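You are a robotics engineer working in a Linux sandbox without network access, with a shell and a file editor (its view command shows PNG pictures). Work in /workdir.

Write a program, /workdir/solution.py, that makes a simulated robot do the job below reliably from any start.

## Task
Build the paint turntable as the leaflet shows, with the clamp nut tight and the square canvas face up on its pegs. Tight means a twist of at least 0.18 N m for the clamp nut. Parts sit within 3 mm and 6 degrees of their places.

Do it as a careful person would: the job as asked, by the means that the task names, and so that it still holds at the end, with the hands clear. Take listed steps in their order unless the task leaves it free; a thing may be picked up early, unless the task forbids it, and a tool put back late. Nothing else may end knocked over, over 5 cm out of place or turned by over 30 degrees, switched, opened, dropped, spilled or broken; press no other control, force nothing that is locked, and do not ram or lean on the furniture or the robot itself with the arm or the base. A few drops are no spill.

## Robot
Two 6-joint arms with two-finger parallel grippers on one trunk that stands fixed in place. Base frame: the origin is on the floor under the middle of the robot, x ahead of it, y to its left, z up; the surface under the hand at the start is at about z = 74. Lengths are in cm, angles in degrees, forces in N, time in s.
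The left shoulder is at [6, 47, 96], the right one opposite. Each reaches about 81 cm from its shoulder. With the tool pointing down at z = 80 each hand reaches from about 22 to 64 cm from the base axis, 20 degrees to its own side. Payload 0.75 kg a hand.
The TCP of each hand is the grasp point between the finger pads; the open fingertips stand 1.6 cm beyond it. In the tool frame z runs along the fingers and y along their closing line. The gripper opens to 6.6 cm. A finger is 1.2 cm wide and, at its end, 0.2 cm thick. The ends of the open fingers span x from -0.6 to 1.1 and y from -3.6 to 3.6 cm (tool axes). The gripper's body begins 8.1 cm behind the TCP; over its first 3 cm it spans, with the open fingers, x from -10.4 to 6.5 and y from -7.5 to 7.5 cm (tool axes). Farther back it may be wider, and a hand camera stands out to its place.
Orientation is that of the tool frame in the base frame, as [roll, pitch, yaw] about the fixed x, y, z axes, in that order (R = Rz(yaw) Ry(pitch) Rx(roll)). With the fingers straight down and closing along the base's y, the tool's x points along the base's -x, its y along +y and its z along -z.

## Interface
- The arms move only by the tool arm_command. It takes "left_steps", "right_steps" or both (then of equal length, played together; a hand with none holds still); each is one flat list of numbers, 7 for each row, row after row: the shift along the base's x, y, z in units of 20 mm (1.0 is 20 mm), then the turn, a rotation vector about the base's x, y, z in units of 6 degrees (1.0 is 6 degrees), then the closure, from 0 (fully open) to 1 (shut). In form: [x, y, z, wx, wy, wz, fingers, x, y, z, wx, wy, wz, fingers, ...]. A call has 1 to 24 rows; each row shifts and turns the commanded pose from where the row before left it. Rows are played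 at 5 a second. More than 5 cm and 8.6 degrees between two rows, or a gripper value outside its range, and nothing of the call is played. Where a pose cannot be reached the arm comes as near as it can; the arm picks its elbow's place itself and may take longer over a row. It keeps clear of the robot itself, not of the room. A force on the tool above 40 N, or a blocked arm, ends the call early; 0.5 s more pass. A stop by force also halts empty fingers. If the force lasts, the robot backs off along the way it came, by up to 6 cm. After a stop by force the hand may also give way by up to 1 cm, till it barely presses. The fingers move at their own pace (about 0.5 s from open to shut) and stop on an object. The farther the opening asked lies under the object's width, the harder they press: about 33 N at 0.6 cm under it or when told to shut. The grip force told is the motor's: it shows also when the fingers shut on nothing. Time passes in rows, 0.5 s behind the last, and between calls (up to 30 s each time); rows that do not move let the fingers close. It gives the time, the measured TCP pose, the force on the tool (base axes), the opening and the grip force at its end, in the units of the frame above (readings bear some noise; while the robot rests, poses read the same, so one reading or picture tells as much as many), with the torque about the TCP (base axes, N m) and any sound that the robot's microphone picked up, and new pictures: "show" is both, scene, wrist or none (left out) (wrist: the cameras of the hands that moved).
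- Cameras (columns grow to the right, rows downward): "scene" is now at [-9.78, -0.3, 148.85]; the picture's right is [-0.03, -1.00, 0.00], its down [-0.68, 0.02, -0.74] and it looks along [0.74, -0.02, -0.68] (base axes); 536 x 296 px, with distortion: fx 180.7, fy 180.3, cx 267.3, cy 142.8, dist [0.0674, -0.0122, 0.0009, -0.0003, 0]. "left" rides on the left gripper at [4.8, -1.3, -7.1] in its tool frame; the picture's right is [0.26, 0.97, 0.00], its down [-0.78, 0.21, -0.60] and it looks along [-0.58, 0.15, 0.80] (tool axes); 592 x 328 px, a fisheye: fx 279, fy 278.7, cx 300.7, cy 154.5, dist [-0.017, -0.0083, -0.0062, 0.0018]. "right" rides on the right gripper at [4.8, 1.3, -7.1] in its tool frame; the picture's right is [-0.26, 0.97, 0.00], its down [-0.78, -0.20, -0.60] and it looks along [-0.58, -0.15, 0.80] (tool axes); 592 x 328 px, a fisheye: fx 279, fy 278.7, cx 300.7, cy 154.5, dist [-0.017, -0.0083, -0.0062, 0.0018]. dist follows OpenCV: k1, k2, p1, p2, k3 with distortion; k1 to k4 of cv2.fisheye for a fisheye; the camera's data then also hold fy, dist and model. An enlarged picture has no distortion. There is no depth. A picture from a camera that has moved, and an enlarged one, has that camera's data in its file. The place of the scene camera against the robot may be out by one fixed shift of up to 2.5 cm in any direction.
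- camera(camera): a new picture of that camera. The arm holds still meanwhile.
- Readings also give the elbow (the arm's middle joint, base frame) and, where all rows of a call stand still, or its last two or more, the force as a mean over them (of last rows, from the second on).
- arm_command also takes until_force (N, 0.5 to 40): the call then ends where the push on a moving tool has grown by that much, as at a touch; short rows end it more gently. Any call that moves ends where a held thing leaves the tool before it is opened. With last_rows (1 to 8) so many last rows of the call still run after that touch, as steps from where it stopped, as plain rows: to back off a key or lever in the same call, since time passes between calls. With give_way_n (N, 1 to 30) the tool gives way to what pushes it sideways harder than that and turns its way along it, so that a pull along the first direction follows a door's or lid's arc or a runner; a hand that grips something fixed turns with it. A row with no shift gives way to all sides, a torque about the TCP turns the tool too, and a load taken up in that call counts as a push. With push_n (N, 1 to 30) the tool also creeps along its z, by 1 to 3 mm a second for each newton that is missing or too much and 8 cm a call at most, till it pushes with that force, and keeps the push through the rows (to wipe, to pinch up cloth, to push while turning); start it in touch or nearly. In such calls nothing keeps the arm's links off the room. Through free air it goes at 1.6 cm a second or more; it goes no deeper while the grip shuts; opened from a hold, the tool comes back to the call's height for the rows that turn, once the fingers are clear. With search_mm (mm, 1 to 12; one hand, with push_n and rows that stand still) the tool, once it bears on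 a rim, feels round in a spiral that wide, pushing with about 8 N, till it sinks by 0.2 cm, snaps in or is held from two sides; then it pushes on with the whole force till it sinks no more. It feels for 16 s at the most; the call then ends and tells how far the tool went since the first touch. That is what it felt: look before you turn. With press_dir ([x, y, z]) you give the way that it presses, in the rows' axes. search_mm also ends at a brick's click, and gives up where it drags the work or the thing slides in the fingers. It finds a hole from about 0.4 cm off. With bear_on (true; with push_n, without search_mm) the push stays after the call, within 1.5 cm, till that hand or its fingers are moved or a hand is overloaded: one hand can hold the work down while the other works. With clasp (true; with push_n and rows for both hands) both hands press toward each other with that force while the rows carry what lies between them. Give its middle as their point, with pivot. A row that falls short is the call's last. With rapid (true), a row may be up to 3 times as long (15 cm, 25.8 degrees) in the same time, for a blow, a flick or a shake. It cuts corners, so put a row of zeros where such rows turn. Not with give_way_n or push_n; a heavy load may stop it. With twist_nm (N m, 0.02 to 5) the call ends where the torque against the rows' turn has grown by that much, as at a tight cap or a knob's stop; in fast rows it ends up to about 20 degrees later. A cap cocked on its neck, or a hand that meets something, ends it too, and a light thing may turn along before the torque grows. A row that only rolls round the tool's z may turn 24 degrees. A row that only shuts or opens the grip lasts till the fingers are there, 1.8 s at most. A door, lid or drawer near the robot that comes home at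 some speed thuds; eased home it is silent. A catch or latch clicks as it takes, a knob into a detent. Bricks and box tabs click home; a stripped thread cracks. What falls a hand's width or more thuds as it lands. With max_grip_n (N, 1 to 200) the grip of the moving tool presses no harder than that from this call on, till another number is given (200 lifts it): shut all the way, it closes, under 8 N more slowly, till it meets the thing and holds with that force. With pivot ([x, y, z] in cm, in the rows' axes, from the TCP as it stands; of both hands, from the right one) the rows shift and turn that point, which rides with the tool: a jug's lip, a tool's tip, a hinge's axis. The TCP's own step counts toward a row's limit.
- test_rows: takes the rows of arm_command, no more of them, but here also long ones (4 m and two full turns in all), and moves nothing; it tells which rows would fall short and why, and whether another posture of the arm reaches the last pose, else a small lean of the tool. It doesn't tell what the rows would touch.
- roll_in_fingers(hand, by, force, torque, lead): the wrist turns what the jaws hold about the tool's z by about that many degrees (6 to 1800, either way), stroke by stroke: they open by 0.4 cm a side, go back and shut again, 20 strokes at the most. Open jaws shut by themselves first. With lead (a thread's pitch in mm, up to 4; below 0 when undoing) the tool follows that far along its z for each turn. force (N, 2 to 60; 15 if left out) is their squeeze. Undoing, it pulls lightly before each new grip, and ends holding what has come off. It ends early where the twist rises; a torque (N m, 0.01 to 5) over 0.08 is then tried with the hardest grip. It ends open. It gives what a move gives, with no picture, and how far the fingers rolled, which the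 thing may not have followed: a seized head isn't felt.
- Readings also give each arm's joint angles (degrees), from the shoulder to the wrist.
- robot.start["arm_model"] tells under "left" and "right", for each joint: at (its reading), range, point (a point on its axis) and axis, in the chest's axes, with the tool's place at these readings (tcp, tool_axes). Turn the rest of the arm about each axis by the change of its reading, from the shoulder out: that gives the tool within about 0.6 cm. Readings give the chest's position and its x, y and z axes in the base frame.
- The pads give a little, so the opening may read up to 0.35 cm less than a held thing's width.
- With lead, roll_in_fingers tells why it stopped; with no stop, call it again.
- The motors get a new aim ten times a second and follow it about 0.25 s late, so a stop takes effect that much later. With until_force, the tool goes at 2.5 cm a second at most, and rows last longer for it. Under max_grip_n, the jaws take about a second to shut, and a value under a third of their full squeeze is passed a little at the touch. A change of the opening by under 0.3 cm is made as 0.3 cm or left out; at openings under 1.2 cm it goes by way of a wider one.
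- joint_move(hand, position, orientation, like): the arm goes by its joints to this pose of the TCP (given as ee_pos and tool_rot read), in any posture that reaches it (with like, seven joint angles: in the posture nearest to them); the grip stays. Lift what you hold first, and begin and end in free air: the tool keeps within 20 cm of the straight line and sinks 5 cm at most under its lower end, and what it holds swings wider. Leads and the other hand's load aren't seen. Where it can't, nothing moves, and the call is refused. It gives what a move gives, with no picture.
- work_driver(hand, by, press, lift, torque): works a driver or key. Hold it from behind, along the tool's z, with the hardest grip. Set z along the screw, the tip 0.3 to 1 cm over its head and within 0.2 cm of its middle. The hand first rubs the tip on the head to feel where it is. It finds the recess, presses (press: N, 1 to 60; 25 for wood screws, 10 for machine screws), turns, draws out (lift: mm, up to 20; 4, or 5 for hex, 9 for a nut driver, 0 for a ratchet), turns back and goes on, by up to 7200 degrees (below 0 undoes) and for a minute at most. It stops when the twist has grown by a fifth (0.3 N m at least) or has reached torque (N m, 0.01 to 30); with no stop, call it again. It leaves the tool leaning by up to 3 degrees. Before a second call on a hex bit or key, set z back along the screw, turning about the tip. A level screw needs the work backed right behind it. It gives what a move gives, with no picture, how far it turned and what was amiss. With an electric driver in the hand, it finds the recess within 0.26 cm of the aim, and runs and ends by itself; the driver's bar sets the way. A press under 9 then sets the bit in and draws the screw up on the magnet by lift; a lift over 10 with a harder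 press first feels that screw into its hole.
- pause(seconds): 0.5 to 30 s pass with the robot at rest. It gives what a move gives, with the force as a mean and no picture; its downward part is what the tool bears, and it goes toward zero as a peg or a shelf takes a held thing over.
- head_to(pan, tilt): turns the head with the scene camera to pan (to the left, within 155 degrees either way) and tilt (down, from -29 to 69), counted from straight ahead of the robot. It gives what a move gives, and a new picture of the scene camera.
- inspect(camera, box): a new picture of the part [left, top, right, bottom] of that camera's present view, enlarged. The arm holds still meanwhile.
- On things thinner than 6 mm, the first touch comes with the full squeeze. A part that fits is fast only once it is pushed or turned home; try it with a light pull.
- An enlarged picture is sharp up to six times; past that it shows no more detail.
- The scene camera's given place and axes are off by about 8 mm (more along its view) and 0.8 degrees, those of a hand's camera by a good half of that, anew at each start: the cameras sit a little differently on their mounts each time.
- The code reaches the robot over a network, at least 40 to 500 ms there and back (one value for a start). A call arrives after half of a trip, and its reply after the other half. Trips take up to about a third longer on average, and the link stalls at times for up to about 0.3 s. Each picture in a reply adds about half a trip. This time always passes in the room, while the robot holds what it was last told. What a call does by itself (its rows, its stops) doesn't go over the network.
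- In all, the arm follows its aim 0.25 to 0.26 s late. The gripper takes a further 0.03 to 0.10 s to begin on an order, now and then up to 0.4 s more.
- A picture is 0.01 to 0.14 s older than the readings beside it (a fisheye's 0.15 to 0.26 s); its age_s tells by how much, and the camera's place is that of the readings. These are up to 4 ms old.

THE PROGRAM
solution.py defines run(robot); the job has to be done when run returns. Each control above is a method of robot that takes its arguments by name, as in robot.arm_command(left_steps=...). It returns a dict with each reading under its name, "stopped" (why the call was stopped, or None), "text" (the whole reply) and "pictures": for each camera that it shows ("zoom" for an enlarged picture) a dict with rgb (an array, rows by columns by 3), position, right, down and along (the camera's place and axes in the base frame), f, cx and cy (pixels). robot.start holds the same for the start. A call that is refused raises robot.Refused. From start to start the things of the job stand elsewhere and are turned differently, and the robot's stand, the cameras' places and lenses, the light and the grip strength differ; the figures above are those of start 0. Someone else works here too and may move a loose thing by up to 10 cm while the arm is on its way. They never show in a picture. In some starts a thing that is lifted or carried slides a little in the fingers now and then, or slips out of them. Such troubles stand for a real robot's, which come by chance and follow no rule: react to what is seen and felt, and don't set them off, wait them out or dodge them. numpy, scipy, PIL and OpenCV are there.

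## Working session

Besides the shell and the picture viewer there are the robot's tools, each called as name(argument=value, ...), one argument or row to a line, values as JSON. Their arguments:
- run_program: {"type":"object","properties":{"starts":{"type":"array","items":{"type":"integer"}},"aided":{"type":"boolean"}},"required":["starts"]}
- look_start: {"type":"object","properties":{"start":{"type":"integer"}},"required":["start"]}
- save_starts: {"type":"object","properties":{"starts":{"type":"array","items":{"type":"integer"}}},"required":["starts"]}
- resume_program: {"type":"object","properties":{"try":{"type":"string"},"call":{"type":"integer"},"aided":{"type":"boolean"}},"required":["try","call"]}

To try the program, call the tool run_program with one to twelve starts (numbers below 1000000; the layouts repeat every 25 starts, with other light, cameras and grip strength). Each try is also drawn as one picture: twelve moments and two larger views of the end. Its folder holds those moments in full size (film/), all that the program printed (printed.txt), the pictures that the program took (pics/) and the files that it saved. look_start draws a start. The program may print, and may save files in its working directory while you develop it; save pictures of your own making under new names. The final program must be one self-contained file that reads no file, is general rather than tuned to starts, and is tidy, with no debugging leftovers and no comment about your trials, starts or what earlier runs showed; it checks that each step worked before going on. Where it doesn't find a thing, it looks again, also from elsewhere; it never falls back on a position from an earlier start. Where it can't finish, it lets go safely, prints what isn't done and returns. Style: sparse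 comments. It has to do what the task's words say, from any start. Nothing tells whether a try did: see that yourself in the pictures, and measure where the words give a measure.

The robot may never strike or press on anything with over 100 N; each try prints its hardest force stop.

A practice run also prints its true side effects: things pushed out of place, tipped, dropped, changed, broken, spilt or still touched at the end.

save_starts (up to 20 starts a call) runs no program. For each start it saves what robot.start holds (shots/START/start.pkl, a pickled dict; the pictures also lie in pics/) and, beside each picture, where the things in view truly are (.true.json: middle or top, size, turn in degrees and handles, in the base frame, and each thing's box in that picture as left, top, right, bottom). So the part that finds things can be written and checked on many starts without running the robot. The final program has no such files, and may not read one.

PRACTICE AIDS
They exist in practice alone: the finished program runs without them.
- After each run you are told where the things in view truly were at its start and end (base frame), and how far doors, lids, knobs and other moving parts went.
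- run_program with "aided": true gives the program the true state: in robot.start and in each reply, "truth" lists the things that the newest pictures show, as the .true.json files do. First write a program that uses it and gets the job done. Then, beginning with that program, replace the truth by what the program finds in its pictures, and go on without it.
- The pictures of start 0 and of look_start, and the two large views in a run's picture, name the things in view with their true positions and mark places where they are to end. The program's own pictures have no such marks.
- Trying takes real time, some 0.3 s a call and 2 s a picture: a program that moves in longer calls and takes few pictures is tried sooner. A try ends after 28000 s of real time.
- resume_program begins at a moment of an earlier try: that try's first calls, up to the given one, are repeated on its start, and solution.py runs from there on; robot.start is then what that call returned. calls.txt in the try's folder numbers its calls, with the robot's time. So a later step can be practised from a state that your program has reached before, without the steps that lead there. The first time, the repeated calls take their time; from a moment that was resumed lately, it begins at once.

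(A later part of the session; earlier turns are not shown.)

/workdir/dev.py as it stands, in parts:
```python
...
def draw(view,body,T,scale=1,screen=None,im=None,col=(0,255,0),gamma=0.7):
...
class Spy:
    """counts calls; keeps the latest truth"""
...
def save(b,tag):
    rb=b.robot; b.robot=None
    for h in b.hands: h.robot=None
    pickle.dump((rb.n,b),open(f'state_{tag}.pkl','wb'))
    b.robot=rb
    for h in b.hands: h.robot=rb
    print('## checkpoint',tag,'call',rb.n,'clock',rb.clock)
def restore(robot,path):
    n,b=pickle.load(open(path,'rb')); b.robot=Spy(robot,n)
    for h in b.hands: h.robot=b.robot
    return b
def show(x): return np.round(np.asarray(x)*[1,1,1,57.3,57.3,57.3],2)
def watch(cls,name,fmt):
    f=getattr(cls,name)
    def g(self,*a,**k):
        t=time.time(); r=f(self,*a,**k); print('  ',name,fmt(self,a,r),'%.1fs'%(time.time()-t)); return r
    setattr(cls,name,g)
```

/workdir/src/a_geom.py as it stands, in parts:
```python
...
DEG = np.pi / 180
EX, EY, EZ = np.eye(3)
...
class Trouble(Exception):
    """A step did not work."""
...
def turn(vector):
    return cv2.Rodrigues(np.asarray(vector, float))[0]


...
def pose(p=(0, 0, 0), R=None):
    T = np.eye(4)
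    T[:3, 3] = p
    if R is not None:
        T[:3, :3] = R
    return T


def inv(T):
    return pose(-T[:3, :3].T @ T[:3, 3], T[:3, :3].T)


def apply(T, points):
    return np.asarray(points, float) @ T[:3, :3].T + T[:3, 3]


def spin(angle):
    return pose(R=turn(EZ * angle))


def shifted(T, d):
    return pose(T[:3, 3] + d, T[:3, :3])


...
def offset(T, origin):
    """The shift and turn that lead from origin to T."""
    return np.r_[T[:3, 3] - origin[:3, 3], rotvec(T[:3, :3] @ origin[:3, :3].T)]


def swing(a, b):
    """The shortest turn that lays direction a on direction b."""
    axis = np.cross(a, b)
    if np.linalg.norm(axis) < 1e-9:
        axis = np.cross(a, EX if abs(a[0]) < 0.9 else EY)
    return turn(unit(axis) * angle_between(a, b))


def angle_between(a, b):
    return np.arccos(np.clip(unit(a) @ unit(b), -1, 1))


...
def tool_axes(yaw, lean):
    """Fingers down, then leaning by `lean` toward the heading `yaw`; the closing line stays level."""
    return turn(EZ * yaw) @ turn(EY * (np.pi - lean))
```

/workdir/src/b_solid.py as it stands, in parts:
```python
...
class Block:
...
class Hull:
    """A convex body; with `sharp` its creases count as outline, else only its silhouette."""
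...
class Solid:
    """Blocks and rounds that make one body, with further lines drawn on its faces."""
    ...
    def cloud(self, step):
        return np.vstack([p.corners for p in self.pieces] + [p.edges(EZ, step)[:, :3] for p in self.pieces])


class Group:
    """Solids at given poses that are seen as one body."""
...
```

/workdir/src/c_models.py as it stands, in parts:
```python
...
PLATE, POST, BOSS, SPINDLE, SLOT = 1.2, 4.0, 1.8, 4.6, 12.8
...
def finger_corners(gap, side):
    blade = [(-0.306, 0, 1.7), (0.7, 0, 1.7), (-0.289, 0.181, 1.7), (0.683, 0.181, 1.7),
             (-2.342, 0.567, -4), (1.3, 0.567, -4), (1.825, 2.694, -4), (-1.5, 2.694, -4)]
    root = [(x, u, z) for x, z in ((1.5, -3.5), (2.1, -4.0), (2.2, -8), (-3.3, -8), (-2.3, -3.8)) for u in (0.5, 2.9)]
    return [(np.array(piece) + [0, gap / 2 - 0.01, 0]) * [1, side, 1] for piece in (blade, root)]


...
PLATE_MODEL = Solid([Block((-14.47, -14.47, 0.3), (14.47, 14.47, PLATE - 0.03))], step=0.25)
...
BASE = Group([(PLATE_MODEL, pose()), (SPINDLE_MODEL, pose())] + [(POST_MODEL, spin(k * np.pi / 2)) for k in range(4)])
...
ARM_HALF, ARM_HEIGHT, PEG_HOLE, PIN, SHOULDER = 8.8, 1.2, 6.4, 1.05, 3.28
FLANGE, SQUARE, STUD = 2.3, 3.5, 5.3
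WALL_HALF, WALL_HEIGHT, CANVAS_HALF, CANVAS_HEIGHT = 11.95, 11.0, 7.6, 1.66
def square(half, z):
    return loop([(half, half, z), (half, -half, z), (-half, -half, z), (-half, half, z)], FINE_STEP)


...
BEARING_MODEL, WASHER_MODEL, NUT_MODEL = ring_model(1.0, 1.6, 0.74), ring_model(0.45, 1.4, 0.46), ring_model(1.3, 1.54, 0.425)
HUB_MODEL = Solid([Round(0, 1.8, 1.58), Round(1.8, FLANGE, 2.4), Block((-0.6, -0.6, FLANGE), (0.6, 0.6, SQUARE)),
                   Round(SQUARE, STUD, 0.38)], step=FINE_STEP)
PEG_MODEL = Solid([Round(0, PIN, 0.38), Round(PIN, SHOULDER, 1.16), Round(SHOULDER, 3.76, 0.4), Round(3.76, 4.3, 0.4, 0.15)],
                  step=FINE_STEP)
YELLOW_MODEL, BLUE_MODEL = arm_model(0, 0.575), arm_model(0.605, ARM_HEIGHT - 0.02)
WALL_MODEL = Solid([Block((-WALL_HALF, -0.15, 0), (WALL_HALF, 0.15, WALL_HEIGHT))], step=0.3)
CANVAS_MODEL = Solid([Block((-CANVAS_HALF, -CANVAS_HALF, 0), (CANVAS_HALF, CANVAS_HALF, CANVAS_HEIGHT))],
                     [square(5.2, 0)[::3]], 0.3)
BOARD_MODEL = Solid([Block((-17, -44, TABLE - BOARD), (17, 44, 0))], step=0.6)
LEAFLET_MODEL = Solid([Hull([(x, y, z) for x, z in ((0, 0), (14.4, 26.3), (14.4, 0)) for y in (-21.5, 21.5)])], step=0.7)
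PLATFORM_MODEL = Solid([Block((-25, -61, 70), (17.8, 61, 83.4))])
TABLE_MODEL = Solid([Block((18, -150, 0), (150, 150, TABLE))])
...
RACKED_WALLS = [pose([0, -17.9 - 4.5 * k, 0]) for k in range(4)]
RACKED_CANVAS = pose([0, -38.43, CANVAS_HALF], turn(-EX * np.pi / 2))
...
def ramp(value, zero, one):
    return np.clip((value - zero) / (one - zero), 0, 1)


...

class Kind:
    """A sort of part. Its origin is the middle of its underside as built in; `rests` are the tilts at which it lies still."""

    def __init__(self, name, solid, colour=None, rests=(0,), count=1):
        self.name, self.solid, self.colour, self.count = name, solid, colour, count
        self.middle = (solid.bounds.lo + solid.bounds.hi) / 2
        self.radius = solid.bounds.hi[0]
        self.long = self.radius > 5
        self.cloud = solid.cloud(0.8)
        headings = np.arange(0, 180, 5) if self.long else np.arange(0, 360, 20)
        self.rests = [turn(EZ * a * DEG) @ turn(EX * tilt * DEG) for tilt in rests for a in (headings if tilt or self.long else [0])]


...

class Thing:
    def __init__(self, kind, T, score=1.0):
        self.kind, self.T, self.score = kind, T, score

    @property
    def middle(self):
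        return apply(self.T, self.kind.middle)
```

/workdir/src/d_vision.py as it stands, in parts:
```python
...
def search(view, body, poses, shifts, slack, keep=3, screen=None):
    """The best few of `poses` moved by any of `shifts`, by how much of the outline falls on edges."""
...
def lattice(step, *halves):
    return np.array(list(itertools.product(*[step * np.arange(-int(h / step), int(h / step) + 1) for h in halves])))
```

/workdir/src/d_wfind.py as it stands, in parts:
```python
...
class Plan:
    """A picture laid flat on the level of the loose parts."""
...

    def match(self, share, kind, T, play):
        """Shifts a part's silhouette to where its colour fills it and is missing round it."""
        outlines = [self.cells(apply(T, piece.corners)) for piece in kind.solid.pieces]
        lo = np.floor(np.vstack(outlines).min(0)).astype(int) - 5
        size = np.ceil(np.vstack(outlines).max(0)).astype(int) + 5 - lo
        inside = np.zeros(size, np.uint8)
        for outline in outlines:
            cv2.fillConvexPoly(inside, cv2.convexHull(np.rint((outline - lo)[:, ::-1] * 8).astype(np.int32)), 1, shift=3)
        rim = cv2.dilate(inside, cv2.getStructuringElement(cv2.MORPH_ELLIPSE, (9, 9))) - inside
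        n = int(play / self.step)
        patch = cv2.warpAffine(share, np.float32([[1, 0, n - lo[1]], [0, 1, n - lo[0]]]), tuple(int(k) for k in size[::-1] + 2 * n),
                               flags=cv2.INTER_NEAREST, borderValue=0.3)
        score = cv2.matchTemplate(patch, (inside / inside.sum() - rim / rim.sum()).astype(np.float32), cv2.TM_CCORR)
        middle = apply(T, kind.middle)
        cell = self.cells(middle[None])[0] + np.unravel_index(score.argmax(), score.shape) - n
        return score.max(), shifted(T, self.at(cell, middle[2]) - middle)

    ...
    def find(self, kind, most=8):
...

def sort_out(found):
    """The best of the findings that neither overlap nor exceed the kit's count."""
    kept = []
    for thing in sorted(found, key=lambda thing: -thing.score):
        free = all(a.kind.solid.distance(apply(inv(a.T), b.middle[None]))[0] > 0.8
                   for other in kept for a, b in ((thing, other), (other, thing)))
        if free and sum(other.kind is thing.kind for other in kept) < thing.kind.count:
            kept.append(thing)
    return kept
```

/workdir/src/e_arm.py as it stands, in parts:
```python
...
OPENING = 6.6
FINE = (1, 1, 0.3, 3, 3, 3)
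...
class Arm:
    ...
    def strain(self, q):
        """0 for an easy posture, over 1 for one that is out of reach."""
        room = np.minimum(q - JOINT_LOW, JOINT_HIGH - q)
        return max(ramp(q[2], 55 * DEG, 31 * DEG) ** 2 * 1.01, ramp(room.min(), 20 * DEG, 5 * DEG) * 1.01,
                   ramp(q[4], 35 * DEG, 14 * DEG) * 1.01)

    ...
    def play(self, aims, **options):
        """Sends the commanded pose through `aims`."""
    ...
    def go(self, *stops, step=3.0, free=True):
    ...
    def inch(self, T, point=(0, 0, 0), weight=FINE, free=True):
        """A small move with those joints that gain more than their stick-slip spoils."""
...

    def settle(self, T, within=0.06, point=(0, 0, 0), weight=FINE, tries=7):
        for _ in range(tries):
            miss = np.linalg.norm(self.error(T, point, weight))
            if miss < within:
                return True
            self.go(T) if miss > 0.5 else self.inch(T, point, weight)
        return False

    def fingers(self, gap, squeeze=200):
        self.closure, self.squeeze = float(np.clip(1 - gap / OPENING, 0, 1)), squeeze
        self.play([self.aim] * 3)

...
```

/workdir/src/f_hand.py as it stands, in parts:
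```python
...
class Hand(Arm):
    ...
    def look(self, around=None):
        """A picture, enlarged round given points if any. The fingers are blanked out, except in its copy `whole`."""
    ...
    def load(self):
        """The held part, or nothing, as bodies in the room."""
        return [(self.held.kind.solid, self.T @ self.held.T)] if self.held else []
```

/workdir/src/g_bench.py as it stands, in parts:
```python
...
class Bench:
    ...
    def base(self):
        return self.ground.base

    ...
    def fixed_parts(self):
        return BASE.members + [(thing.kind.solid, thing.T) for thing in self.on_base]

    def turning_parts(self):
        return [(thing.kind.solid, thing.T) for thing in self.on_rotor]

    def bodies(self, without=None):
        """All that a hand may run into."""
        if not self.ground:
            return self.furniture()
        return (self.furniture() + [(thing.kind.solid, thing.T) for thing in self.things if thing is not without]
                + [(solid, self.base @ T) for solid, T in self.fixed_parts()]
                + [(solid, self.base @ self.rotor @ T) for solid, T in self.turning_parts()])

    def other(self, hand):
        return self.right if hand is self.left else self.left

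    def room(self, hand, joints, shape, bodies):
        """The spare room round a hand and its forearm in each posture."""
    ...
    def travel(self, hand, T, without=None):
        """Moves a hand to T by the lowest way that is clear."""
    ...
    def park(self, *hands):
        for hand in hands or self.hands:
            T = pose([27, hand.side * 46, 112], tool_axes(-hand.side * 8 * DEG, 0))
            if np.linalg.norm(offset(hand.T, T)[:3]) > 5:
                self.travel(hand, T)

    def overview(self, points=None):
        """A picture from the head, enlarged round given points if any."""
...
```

run_program(
  starts=[0],
  aided=true,
)

```text
start 0: the program ran to its end; ended at 106 s after 49 calls; force stops 0; side effects: none; picture: runs/020_start0/film.png
truly, at the start (base frame, cm): thrust bearing middle [30.4, 17.9, 75.4], turned 171.0 degrees; turntable hub middle [40.3, 24.5, 77.5], turned -90.0 degrees; turntable arm middle [51.3, 28.6, 75.5], turned -80.0 degrees; turntable arm middle [56.8, 26.0, 75.5], turned -90.0 degrees; thick washer middle [43.8, 15.3, 75.1], turned 20.0 degrees; canvas peg middle [40.2, 19.5, 77.0], turned -88.0 degrees; canvas peg middle [61.5, 31.9, 77.0], turned -167.0 degrees; canvas peg middle [48.7, 14.2, 77.0], turned -155.0 degrees; canvas peg middle [29.1, 27.6, 77.0], turned 117.0 degrees; square canvas middle [45.8, -41.6, 82.5], turned -90.0 degrees; splash wall middle [45.8, -21.9, 80.4], turned 0.0 degrees; splash wall middle [45.8, -26.4, 80.4], turned 0.0 degrees; splash wall middle [45.8, -30.9, 80.4], turned 0.0 degrees; splash wall middle [45.8, -35.4, 80.4], turned 0.0 degrees; clamp nut middle [63.6, 27.0, 75.2], turned 63.0 degrees; turntable base middle [45.8, -4.0, 77.2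], turned -90.0 degrees
truly, at the end (base frame, cm): thrust bearing middle [30.4, 17.9, 75.4], turned 171.0 degrees; turntable hub middle [40.3, 24.5, 77.5], turned -90.0 degrees; turntable arm middle [51.3, 28.6, 75.5], turned -80.0 degrees; turntable arm middle [56.8, 26.0, 75.5], turned -90.0 degrees; thick washer middle [43.8, 15.3, 75.1], turned 20.0 degrees; canvas peg middle [40.2, 19.5, 77.0], turned -88.0 degrees; canvas peg middle [61.5, 31.9, 77.0], turned -167.0 degrees; canvas peg middle [48.7, 14.2, 77.0], turned -155.0 degrees; canvas peg middle [29.1, 27.6, 77.0], turned 117.0 degrees; square canvas middle [45.8, -41.6, 82.5], turned -90.0 degrees; splash wall middle [45.8, -21.9, 80.4], turned 0.0 degrees; splash wall middle [45.8, -26.4, 80.4], turned 0.0 degrees; splash wall middle [45.8, -30.9, 80.4], turned 0.0 degrees; splash wall middle [45.8, -35.4, 80.4], turned 0.0 degrees; clamp nut middle [63.6, 27.0, 75.2], turned 63.0 degrees
[[ 1.   -0.    0.   45.73]
 [ 0.    1.    0.   -5.86]
 [ 0.    0.    1.   74.9 ]
 [ 0.    0.    0.    1.  ]] [72.17 -8.32 74.  ]
   find_mount ('left', np.float64(0.96), array([ 0.18, -0.25, -0.74,  0.09, -0.15, -0.2 ])) 7.0s
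   sight_station [ 0.85  1.72  0.36  0.65 -1.88 -1.08] 2.2s
   adjust (array([45.38, -4.5 ]), np.float64(-0.07), array([-0.1,  0.1,  0. , -1.8,  0.4, -0.8])) 0.0s
   sight_station [ 0.08 -0.16 -0.13 -0.19 -0.3   0.03] 1.9s
   adjust (array([45.24, -4.48]), np.float64(0.19), array([-0.2,  0.1, -0.1, -1.9,  0.8, -1.2])) 0.0s
   sight_station [-0.22 -0.26 -0.2   0.03  0.01 -0.14] 2.4s
   adjust (array([45.39, -4.5 ]), np.float64(-0.11), array([ 0.2,  0.2, -0.4, -2. ,  0.9, -0.6])) 0.0s
   sight_station [-0.04 -0.24  0.35 -0.42  0.19 -0.24] 2.4s
   adjust (array([45.21, -4.33]), np.float64(-0.57), array([ 0.4, -0.2,  0.2, -2.1,  0.9,  0. ])) 0.1s
   sight_station [-0.09  0.1  -0.26  0.11 -0.31  0.04] 2.5s
   adjust (array([44.99, -4.47]), np.float64(-0.72), array([ 0.2, -0.2,  0.1, -2.2,  1. ,  0. ])) 0.1s
   find_mount ('right', np.float64(0.76), array([-0.47, -0.24, -0.12,  0.11,  0.05, -0.27])) 6.6s
   sight_station [ 1.54 -0.64 -0.49 -2.28 -0.42  1.03] 2.3s
   adjust (array([46.01, -3.67]), np.float64(0.39), array([-0.2, -0.5,  0.6,  1.9, -1.4, -0.7])) 0.2s
   sight_station [ 0.09  0.17  0.09  0.16 -0.42 -0.19] 1.9s
   adjust (array([46.12, -3.55]), np.float64(0.52), array([-0.5, -0.2,  0.1,  2.1, -1. , -1.2])) 0.1s
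   sight_station [-0.22 -0.05 -0.24 -0.98 -0.02  0.12] 2.5s
   adjust (array([46.09, -3.57]), np.float64(0.48), array([-0.7, -0.3,  0.2,  2.4, -1. , -1.4])) 0.1s
   sight_station [ 0.1   0.3   0.13 -0.06 -0.11 -0.3 ] 3.3s
   adjust (array([46.01, -3.61]), np.float64(0.36), array([-0.8, -0.6,  0.6,  2.5, -1.2, -1.4])) 0.2s
   sight_station [-0.17 -0.09 -0.23 -0.65 -0.07 -0.15] 2.5s
   adjust (array([45.98, -3.59]), np.float64(0.29), array([-0.9, -0.6,  0.6,  2.7, -1.2, -1.5])) 0.1s
## checkpoint cal call 49 clock 105.8
83.7249083518982
```

```bash
cd /workdir; ls src runs/020_start0 | head -30; wc -l src/*.py | tail -1
cut -c1-100 runs/020_start0/calls.txt | tail -4
```

```text
runs/020_start0:
calls.txt
film
film.png
pics
printed.txt
solution.py
state_cal.pkl

src:
a_geom.py
b_solid.py
c_models.py
d_vision.py
d_wfind.py
e_arm.py
f_hand.py
g_bench.py
 1134 total
46 93.3 s camera
47 100.1 s arm_command
48 100.3 s camera
49 105.8 s arm_command
```

```bash
cd /workdir; python3 - <<'E'
s=open('/workdir/src/c_models.py').read()
a=s.index("class Kind:"); b=s.index("class Thing:")
s=s[:a]+'''PAD = np.array([(x, 0, z) for z in np.linspace(0.3, 1.7, 15) for x in np.linspace(0.36 * z - 0.91, 0.88 - 0.105 * z, 9)])


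def grasp(lean, low, high, floor, along=0.0):
    """A tool pose in a part's frame: the pads bear between the heights low and high, the tips stay above floor."""
    R = tool_axes(0, lean * DEG)
    pad = PAD @ R.T
    z = max(floor - pad[:, 2].min(), (low + high) / 2 - pad[:, 2].mean())
    bearing = pad[np.abs(z + pad[:, 2] - (low + high) / 2) < (high - low) / 2]
    return pose([along - bearing[:, 0].mean(), 0, z], R)


class Kind:
    """A sort of part. Its origin is the middle of its underside as built in.

    It looks the same after 1/`fold` of a turn (0: after any), lies still at the tilts `rests`,
    and is held across `width` by any of `grasps`.
    """

    def __init__(self, name, solid, width, grasps, colour=None, fold=0, rests=(0,), count=1):
        self.name, self.solid, self.width, self.grasps = name, solid, width, grasps
        self.colour, self.fold, self.count = colour, fold, count
        self.middle = (solid.bounds.lo + solid.bounds.hi) / 2
        self.radius = solid.bounds.hi[0]
        self.long = self.radius > 5
        self.cloud = solid.cloud(0.8)
        self.turns = [spin(a) for a in np.linspace(0, 2 * np.pi, fold or 24, endpoint=False)]
        headings = np.arange(0, 180, 5) if self.long else np.arange(0, 360, 20)
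        self.rests = [turn(EZ * a * DEG) @ turn(EX * tilt * DEG) for tilt in rests for a in (headings if tilt or self.long else [0])]

    def nearest(self, goal, T):
        """Of the poses that look like goal, the one closest to T."""
        if not self.fold:
            return pose(goal[:3, 3], swing(T[:3, 2], goal[:3, 2]) @ T[:3, :3])
        return min((goal @ S for S in self.turns), key=lambda G: np.linalg.norm(offset(G, T)[3:]))


LEANS = range(-30, 51, 8)
ARM_GRASPS = [grasp(lean, 0, ARM_HEIGHT, 0.18, along) for lean in LEANS for along in (-4.5, -2.9, 2.9, 4.5)]
EDGE_GRASPS = [pose(CANVAS_HEIGHT / 2 * EZ, turn(EX * side * np.pi / 2)) @ grasp(lean, 5.6, 7.2, 0, along)
               for lean in range(-40, 41, 10) for along in (-2, 0, 2) for side in (-1, 1)]
BEARING = Kind("thrust bearing", BEARING_MODEL, 3.2, [grasp(lean, 0, 1.0, 0.18) for lean in LEANS], "yellow")
HUB = Kind("hub", HUB_MODEL, 4.8, [grasp(lean, 1.8, FLANGE, 0.5) for lean in range(-62, 71, 8)], "metal", rests=(0, 65.5, 124))
YELLOW = Kind("yellow arm", YELLOW_MODEL, 2.4, ARM_GRASPS, "yellow", 2)
BLUE = Kind("blue arm", BLUE_MODEL, 2.4, ARM_GRASPS, "blue", 2)
WASHER = Kind("washer", WASHER_MODEL, 2.8, [grasp(lean, 0, 0.45, 0.06) for lean in LEANS], "dark")
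NUT = Kind("clamp nut", NUT_MODEL, 3.08, [grasp(lean, 0, 1.3, 0.25) for lean in LEANS], "red")
PEG = Kind("peg", PEG_MODEL, 2.32, [grasp(lean, 1.4, SHOULDER, 1.4) for lean in range(-22, 100, 8)], "dark", rests=(0, 90), count=4)
CANVAS = Kind("canvas", CANVAS_MODEL, CANVAS_HEIGHT, EDGE_GRASPS, fold=4)
WALL = Kind("wall", WALL_MODEL, 0.3, [grasp(lean, 8.6, 10.4, 0, along) for lean in range(-20, 61, 10)
                                      for along in (-9, -6, -3, 0, 3, 6, 9)], fold=2, count=4)
LOOSE = (BEARING, HUB, YELLOW, BLUE, WASHER, NUT, PEG)


'''+s[b:]
open('/workdir/src/c_models.py','w').write(s)
s=open('/workdir/src/a_geom.py').read()
s=s.replace('''def swing(a, b):''','''def play(pivot, T, sigma):
    """The covariance of T when it may shift along and turn about the axes of the pose `pivot` by sigma."""
    R = pivot[:3, :3]
    A = np.block([[R, np.cross(R.T, T[:3, 3] - pivot[:3, 3]).T], [0 * R, R]])
    return A @ np.diag(np.square(sigma)) @ A.T


def swing(a, b):''')
open('/workdir/src/a_geom.py','w').write(s)
s=open('/workdir/src/d_wfind.py').read()
s=s.replace("def match(self, share, kind, T, play):","def match(self, share, kind, T, scope):").replace("n = int(play / self.step)","n = int(scope / self.step)")
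open('/workdir/src/d_wfind.py','w').write(s)
s=open('/workdir/src/f_hand.py').read()
s+='''    def finger_bodies(self):
        return [(Solid([Hull(corners) for side in (-1, 1) for corners in finger_corners(self.gap, side)]), self.T)]

    def gripping(self, width):
        return width - 0.5 < self.gap < width + 0.3


'''
s=s.replace("if self.held else []\n\n\n    def finger","if self.held else []\n\n    def finger")
open('/workdir/src/f_hand.py','w').write(s)
E
cat > src/h_handle.py <<'E'
# ---------------------------------------------------------------- taking and setting down

class Handler(Bench):
    """Finds loose parts, takes them and sets them down."""

    def blinds(self):
        """What may hide a loose part from a camera."""
        return Group([(PLATFORM_MODEL, pose()), (LEAFLET_MODEL, self.leaflet)]
                     + [(solid, self.base @ T) for solid, T in self.fixed_parts()[1:]]
                     + [(solid, self.base @ self.rotor @ T) for solid, T in self.turning_parts()]
                     + [(thing.kind.solid, thing.T) for thing in self.things if thing.kind not in LOOSE])

    def wanted(self, kind):
        return kind.count - sum(thing.kind is kind for thing in self.on_base + self.on_rotor)

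    def survey(self):
        """Finds the loose parts from the head."""
        self.park()
        found = []
        for x, y in itertools.product((-10, 12), (12, 42)):
            centre, halves = apply(self.ground.board, [x, y, 0]), np.array([14, 19])
            view = self.overview(centre + Block(np.r_[-halves, -1], np.r_[halves, 3]).corners)
            plan = Plan(view, centre, halves, self.ground, self.blinds())
            found += [thing for kind in LOOSE if self.wanted(kind) for thing in plan.find(kind, 3 + kind.count)]
        self.things = [thing for thing in self.things if thing.kind not in LOOSE] + sort_out(found, self.wanted)

    def spot(self, hand, thing, scope):
        """Looks for a part within `scope` of where it was, and notes where it is."""
        kind = thing.kind
        halves = np.full(2, scope + kind.radius + 2.5)
        view = hand.look(thing.middle + Block(np.r_[1 - halves, -1], np.r_[halves - 1, 1]).corners if scope < 4 and not kind.long else None)
        plan = Plan(view, thing.middle, halves, self.ground, self.blinds(), 0.08 if scope < 4 and not kind.long else 0.12)
        found = [other for other in plan.find(kind, 4) if np.linalg.norm(other.middle - thing.middle) < scope and other.score > 0.25]
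        self.last_view = view
        if found:
            best = max(found, key=lambda other: other.score - 0.03 * np.linalg.norm(other.middle - thing.middle))
            thing.T, thing.score = kind.nearest(best.T, thing.T), best.score
        return bool(found)

    def ways(self, hand, kind, T, bodies, opening, grasps=None, lift=5.0):
        """For each grasp the cost and the tool pose of the best way to apply it to a part at T."""
        grasps = kind.grasps if grasps is None else grasps
        tools = [T @ S @ G for G in grasps for S in kind.turns]
        joints = [hand.joints(tool) for tool in tools]
        cost = np.array([3 * hand.strain(q) if hand.strain(q) <= 1 else np.inf for q in joints])
        cost += [1.5 * (1 + tool[2, 2]) + 0.1 * abs(q[5]) for tool, q in zip(tools, joints)]
        shape = hand.shape(min(kind.width + opening, OPENING))
        floors = [body for body in bodies if body[0] in (TABLE_MODEL, BOARD_MODEL, PLATE_MODEL)]
        others = [body for body in bodies if body[0] not in (TABLE_MODEL, BOARD_MODEL, PLATE_MODEL)] + [(kind.solid, T)]
        for rise in (0, lift / 2, lift):
            some = np.flatnonzero(np.isfinite(cost))
            if len(some):
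                postures = [hand.joints(shifted(tools[i], EZ * rise)) for i in some]
                spare = self.room(hand, postures, shape, others)
                low = self.room(hand, postures, shape, floors) if rise == 0 else 1
                cost[some] += ramp(spare, 0.7, 0) + 6 * ramp(low, 0.04, -0.12)
                cost[some[(np.minimum(spare, low) < -0.12) | (np.array([hand.strain(q) for q in postures]) > 1)]] = np.inf
        cost = cost.reshape(len(grasps), -1)
        return cost.min(1), [tools[i * cost.shape[1] + k] for i, k in enumerate(cost.argmin(1))]

    def pick(self, hand, thing, G):
        """Takes a part with grasp G. Returns False if the part turns out not to be where it was thought to be."""
        kind, tool = thing.kind, None
        for height, scope in ((6.5, 3.0), (2.2, 1.2)):
            for opening in (2.0, 1.2):
                cost, tools = self.ways(hand, kind, thing.T, self.bodies(thing), opening, [G])
                if np.isfinite(cost[0]):
                    break
            else:
                return False
            tool = tools[0] if tool is None or offset(tools[0], tool)[3:].std() > 0 else tool
            hand.closure = 1 - min(kind.width + opening, OPENING) / OPENING
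            self.travel(hand, shifted(tool, EZ * height))
            before = thing.T
            if not (self.spot(hand, thing, scope) or self.spot(hand, thing, 13)):
                raise Trouble(f"the {kind.name} is not where it was")
            if np.linalg.norm(thing.T[:3, 3] - before[:3, 3]) > scope or angle_between(thing.T[:3, 2], before[:3, 2]) > 25 * DEG:
                return False
        tool = thing.T @ inv(before) @ tool
        hand.go(tool, step=1.2, free=False)
        hand.settle(tool, 0.15, weight=(1, 1, 1.5, 1, 1, 1), tries=4, free=False)
        hand.fingers(0)
        if not hand.gripping(kind.width):
            raise Trouble(f"the fingers missed the {kind.name}")
        self.things.remove(thing)
        hand.held = Thing(kind, inv(tool) @ thing.T)
        hand.go(shifted(hand.T, EZ * 4.5), step=1.5)
        self.check_load(hand, self.load_view(hand))
        return True

    def load_view(self, hand):
        return hand.look(None if hand.held.kind.long else apply(hand.T @ hand.held.T, hand.held.kind.solid.bounds.corners * 1.3))

    def check_load(self, hand, view, screen=()):
        """Measures how the held part sits in the fingers."""
        kind, T = hand.held.kind, hand.T @ hand.held.T
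        if not hand.gripping(kind.width):
            hand.held = None
            raise Trouble(f"the {kind.name} slipped out of the fingers")
        screen = Group(hand.finger_bodies() + list(screen))
        pad = hand.T @ pose([0.2, 0, 1.1])
        starts = [pad @ pose(R=turn(EY * a * DEG)) @ inv(pad) @ T for a in (-16, -8, 0, 8, 16)]
        starts = [T] + search(view.whole, kind.solid, starts, lattice(0.1, 0.7, 0, 0.7) @ pad[:3, :3].T, int(view.f[0] / 150) + 1, 3, screen)
        sigma = play(pad, T, [0.4, 0.04, 0.4, 0.025, 0.2, 0.025])
        fit = max((Fit([view.whole], kind.solid, S, sigma, (int(view.f[0] / 70) + 4, 4), T, screen) for S in starts), key=lambda f: f.score)
        hand.held = Thing(kind, inv(hand.T) @ fit.T, fit.score)
        self.last_view = view
        return fit.score

    def check_base(self, hand, view, scope=0.3):
        """Measures the base's pose as this hand finds it."""
        body = Group(self.fixed_parts())
        screen = Group(hand.load() + [(solid, self.base @ self.rotor @ T) for solid, T in self.turning_parts()])
        starts = [self.base] + search(view, body, [self.base], lattice(0.15, *[scope] * 3), 3, 2, screen)
        fit = max((Fit([view], body, T, [0.4, 0.4, 0.4, 0.015, 0.015, 0.015], (8, 4), self.base, screen) for T in starts), key=lambda f: f.score)
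        if fit.score > 0.4:
            self.ground.base = fit.T
        return fit.score

    def aimed(self, hand, goal, tool=None):
        """The tool pose near `tool` that brings the held part to goal."""
        return hand.held.kind.nearest(goal, (hand.T if tool is None else tool) @ hand.held.T) @ inv(hand.held.T)


E
python3 - <<'E'
s=open('/workdir/src/d_wfind.py').read()
s=s.replace("def sort_out(found):","def sort_out(found, wanted):").replace("< thing.kind.count:","< wanted(thing.kind):")
open('/workdir/src/d_wfind.py','w').write(s)
s=open('/workdir/src/e_arm.py').read()
s=s.replace("weight=FINE, tries=7):","weight=FINE, tries=7, free=True):").replace("self.go(T) if miss > 0.5 else self.inch(T, point, weight)","self.go(T, free=free) if miss > 0.5 else self.inch(T, point, weight, free)")
open('/workdir/src/e_arm.py','w').write(s)
s=open('/workdir/dev.py').read()
s+='''
def truth_of(b,name):
    return [(t['centre'],t['yaw'],t['tilt']) for t in b.robot.truth if name in t['name']]
def keep(view,tag,*bodies,scale=1):
    im=draw(view,None,None,scale)
    for s,T in bodies: draw(getattr(view,'whole',view),s,T,scale,im=im)
    cv2.imwrite(f'dbg_{tag}.jpg',im)
'''
open('/workdir/dev.py','w').write(s)
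E
cat > solution.py <<'E'
import sys,time; sys.path.insert(0,'/workdir')
from dev import *
N=[0]
def f_spot(s,a,r):
    N[0]+=1; keep(s.last_view,'%02d'%N[0],(a[1].kind.solid,a[1].T)); return r,a[1].middle.round(2),round(angle_between(a[1].T[:3,2],EZ)/DEG,1),round(a[1].score,2)
def f_load(s,a,r):
    N[0]+=1; keep(s.last_view,'%02d'%N[0],*a[0].load()); return round(r,2),a[0].gap,apply(a[0].held.T,[0,0,0]).round(2),a[0].held.T[:3,2].round(3)
watch(Handler,'spot',f_spot); watch(Handler,'check_load',f_load)
watch(Handler,'check_base',lambda s,a,r:(round(r,2),show(offset(s.base,s.ground.board))))
watch(Arm,'settle',lambda s,a,r:(r,show(offset(s.T,a[0]))))
def run(robot):
    b=restore(robot,'/workdir/runs/020_start0/state_cal.pkl'); b.__class__=Handler
    b.things=[Thing(WALL, b.base @ T) for T in RACKED_WALLS] + [Thing(CANVAS, b.base @ RACKED_CANVAS)]
    b.survey(); print([(t.kind.name,t.middle.round(1)) for t in b.things[5:]])
    h=b.left; th=[t for t in b.things if t.kind is BEARING][0]; seat=pose(EZ*BOSS)
    c1,t1=b.ways(h,BEARING,th.T,b.bodies(th),2.0); c2,t2=b.ways(h,BEARING,b.base@seat,b.bodies(th),1.0); print(c1,c2)
    k=(c1+c2).argmin(); print(b.pick(h,th,BEARING.grasps[k]),'planned',apply(inv(BEARING.grasps[k]),[0,0,0]))
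    tool=b.aimed(h,b.base@seat,t2[k]); b.travel(h,shifted(tool,EZ*4.5))
    for dz in (3.3,):
        v=h.look(); b.check_load(h,v); b.check_base(h,v); keep(v,'base',(BASE,b.base),scale=2)
        tool=b.aimed(h,b.base@seat); h.settle(shifted(tool,EZ*dz),0.08,h.held.T[:3,3])
    v=h.look(); b.check_load(h,v); b.check_base(h,v); tool=b.aimed(h,b.base@seat); print(show(offset(h.T,tool)))
    for dz in (2.3,1,0,-0.3):
        h.go(shifted(tool,EZ*dz),step=1,free=False); print(dz,show(offset(h.T,tool)),h.reply['left_contact_force'])
    h.fingers(4.4); h.go(shifted(h.T,EZ*5)); v=h.look(); keep(v,'end',(BEARING_MODEL,b.base@seat),scale=2); print(truth_of(b,'bearing'))
E
```

```text
(no output)
```

resume_program(
  try="020_start0",
  call=49,
  aided=true,
)

```text
start 0: the program ran to its end; ended at 146 s after 23 calls; force stops 0; side effects: none; picture: runs/021_start0/film.png
truly, at the start (base frame, cm): thrust bearing middle [30.4, 17.9, 75.4], turned 171.0 degrees; turntable hub middle [40.3, 24.5, 77.5], turned -90.0 degrees; turntable arm middle [51.3, 28.6, 75.5], turned -80.0 degrees; turntable arm middle [56.8, 26.0, 75.5], turned -90.0 degrees; thick washer middle [43.8, 15.3, 75.1], turned 20.0 degrees; canvas peg middle [40.2, 19.5, 77.0], turned -88.0 degrees; canvas peg middle [61.5, 31.9, 77.0], turned -167.0 degrees; canvas peg middle [48.7, 14.2, 77.0], turned -155.0 degrees; canvas peg middle [29.1, 27.6, 77.0], turned 117.0 degrees; square canvas middle [45.8, -41.6, 82.5], turned -90.0 degrees; splash wall middle [45.8, -21.9, 80.4], turned 0.0 degrees; splash wall middle [45.8, -26.4, 80.4], turned 0.0 degrees; splash wall middle [45.8, -30.9, 80.4], turned 0.0 degrees; splash wall middle [45.8, -35.4, 80.4], turned 0.0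 degrees; clamp nut middle [63.6, 27.0, 75.2], turned 63.0 degrees; turntable base middle [45.8, -4.0, 77.2], turned -90.0 degrees
truly, at the end (base frame, cm): thrust bearing middle [45.9, -4.0, 79.5], turned 136.0 degrees; turntable hub middle [40.3, 24.5, 77.5], turned -90.0 degrees; turntable arm middle [51.3, 28.6, 75.5], turned -80.0 degrees; turntable arm middle [56.8, 26.0, 75.5], turned -90.0 degrees; thick washer middle [43.8, 15.3, 75.1], turned 20.0 degrees; canvas peg middle [40.2, 19.5, 77.0], turned -88.0 degrees; canvas peg middle [61.5, 31.9, 77.0], turned -167.0 degrees; canvas peg middle [48.7, 14.2, 77.0], turned -155.0 degrees; canvas peg middle [29.1, 27.6, 77.0], turned 117.0 degrees; square canvas middle [45.8, -41.6, 82.5], turned -90.0 degrees; splash wall middle [45.8, -21.9, 80.4], turned 0.0 degrees; splash wall middle [45.8, -26.4, 80.4], turned 0.0 degrees; splash wall middle [45.8, -30.9, 80.4], turned 0.0 degrees; splash wall middle [45.8, -35.4, 80.4], turned 0.0 degrees; clamp nut middle [63.6, 27.0, 75.2], turned 62.0 degrees; turntable base middle [45.8, -4.0, 77.2], turned -90.0 degrees
[('yellow arm', array([51.4, 29.1, 75.5])), ('washer', array([44. , 15.7, 75.1])), ('peg', array([48.9, 14.6, 77. ])), ('thrust bearing', array([30.5, 18.2, 75.3])), ('peg', array([61.7, 32.5, 77. ])), ('peg', array([29.2, 28. , 77. ])), ('hub', array([40.5, 24.9, 77.6])), ('peg', array([40.4, 19.9, 77. ])), ('blue arm', array([56.9, 26.5, 75.5])), ('clamp nut', array([63.6, 27.5, 75.3]))]
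[1.22 0.79 0.48 0.24 0.09 0.4  0.51 0.37 0.53 1.14 4.89] [2.44 3.28  inf  inf  inf  inf 3.53 2.3  2.06 2.71 2.87]
   spot (True, array([30.73, 18.21, 75.33]), np.float64(1.0), np.float64(0.66)) 1.6s
   spot (True, array([30.79, 18.24, 75.39]), np.float64(0.2), np.float64(0.57)) 0.9s
   settle (True, array([ 0.04, -0.03,  0.08, -0.07, -0.13,  0.07])) 0.0s
   check_load (np.float64(0.85), 3.0, array([0.79, 0.03, 1.8 ]), array([-0.57,  0.01, -0.82])) 0.1s
True planned [0.7  0.   1.92]
   check_load (np.float64(0.84), 3.0, array([0.9 , 0.  , 1.88]), array([-0.55,  0.01, -0.84])) 0.1s
   check_base (np.float64(0.66), array([ 0.25, -0.21,  0.16,  0.19, -0.06,  0.35])) 0.2s
   settle (True, array([-0.02,  0.03,  0.16,  0.02, -0.25, -0.19])) 1.8s
   check_load (np.float64(0.82), 3.0, array([0.92, 0.04, 1.88]), array([-0.55,  0.01, -0.84])) 0.1s
   check_base (np.float64(0.65), array([ 0.24, -0.18,  0.17,  0.19, -0.16,  0.26])) 0.2s
[ 0.    0.05  3.45  0.03 -0.12 -0.  ]
2.3 [ 0.    0.02  2.49 -0.2  -0.17  0.15] [-0.8, 1.9, -1.4]
1 [ 0.38 -0.22  1.76 -0.41 -0.78  0.04] [1.1, -1.8, 6.0]
0 [ 0.37 -0.21  1.06 -1.   -0.85 -0.19] [0.5, -0.3, 1.9]
-0.3 [ 0.35 -0.16  0.23 -0.65 -0.6   0.28] [1.8, -1.6, 1.8]
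[([45.9, -4.0, 79.5], 136.0, 14)]
```

```bash
cd /workdir; wc -l src/*.py dev.py
```

```text
Joints creep toward the command (tau~25 s) and the READINGS FOLLOW it (no hidden backlash; true-read const to 0.2mm). Picture is 0.22 s old: wait 0.5 s extra after a move. Fisheye centre -0.5 px.
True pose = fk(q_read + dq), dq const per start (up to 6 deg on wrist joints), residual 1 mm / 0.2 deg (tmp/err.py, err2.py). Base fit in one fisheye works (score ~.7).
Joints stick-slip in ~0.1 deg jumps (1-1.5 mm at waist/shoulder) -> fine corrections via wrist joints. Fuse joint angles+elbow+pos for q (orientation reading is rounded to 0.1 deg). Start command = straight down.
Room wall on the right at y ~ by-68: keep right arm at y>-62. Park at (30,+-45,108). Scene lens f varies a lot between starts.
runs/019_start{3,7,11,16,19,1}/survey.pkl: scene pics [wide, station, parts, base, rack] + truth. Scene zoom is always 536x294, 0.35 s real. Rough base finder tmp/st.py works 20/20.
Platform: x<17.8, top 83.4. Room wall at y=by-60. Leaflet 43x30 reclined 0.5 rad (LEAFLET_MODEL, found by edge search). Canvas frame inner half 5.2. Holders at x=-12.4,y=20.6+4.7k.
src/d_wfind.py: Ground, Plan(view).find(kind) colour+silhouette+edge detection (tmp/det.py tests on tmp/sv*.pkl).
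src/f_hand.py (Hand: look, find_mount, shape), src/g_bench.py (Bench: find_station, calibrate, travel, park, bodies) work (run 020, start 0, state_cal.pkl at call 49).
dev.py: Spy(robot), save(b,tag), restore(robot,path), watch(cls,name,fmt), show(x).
  107 src/a_geom.py
  155 src/b_solid.py
  157 src/c_models.py
  165 src/d_vision.py
  120 src/d_wfind.py
  183 src/e_arm.py
   82 src/f_hand.py
  207 src/g_bench.py
  124 src/h_handle.py
   94 dev.py
 1394 total
```

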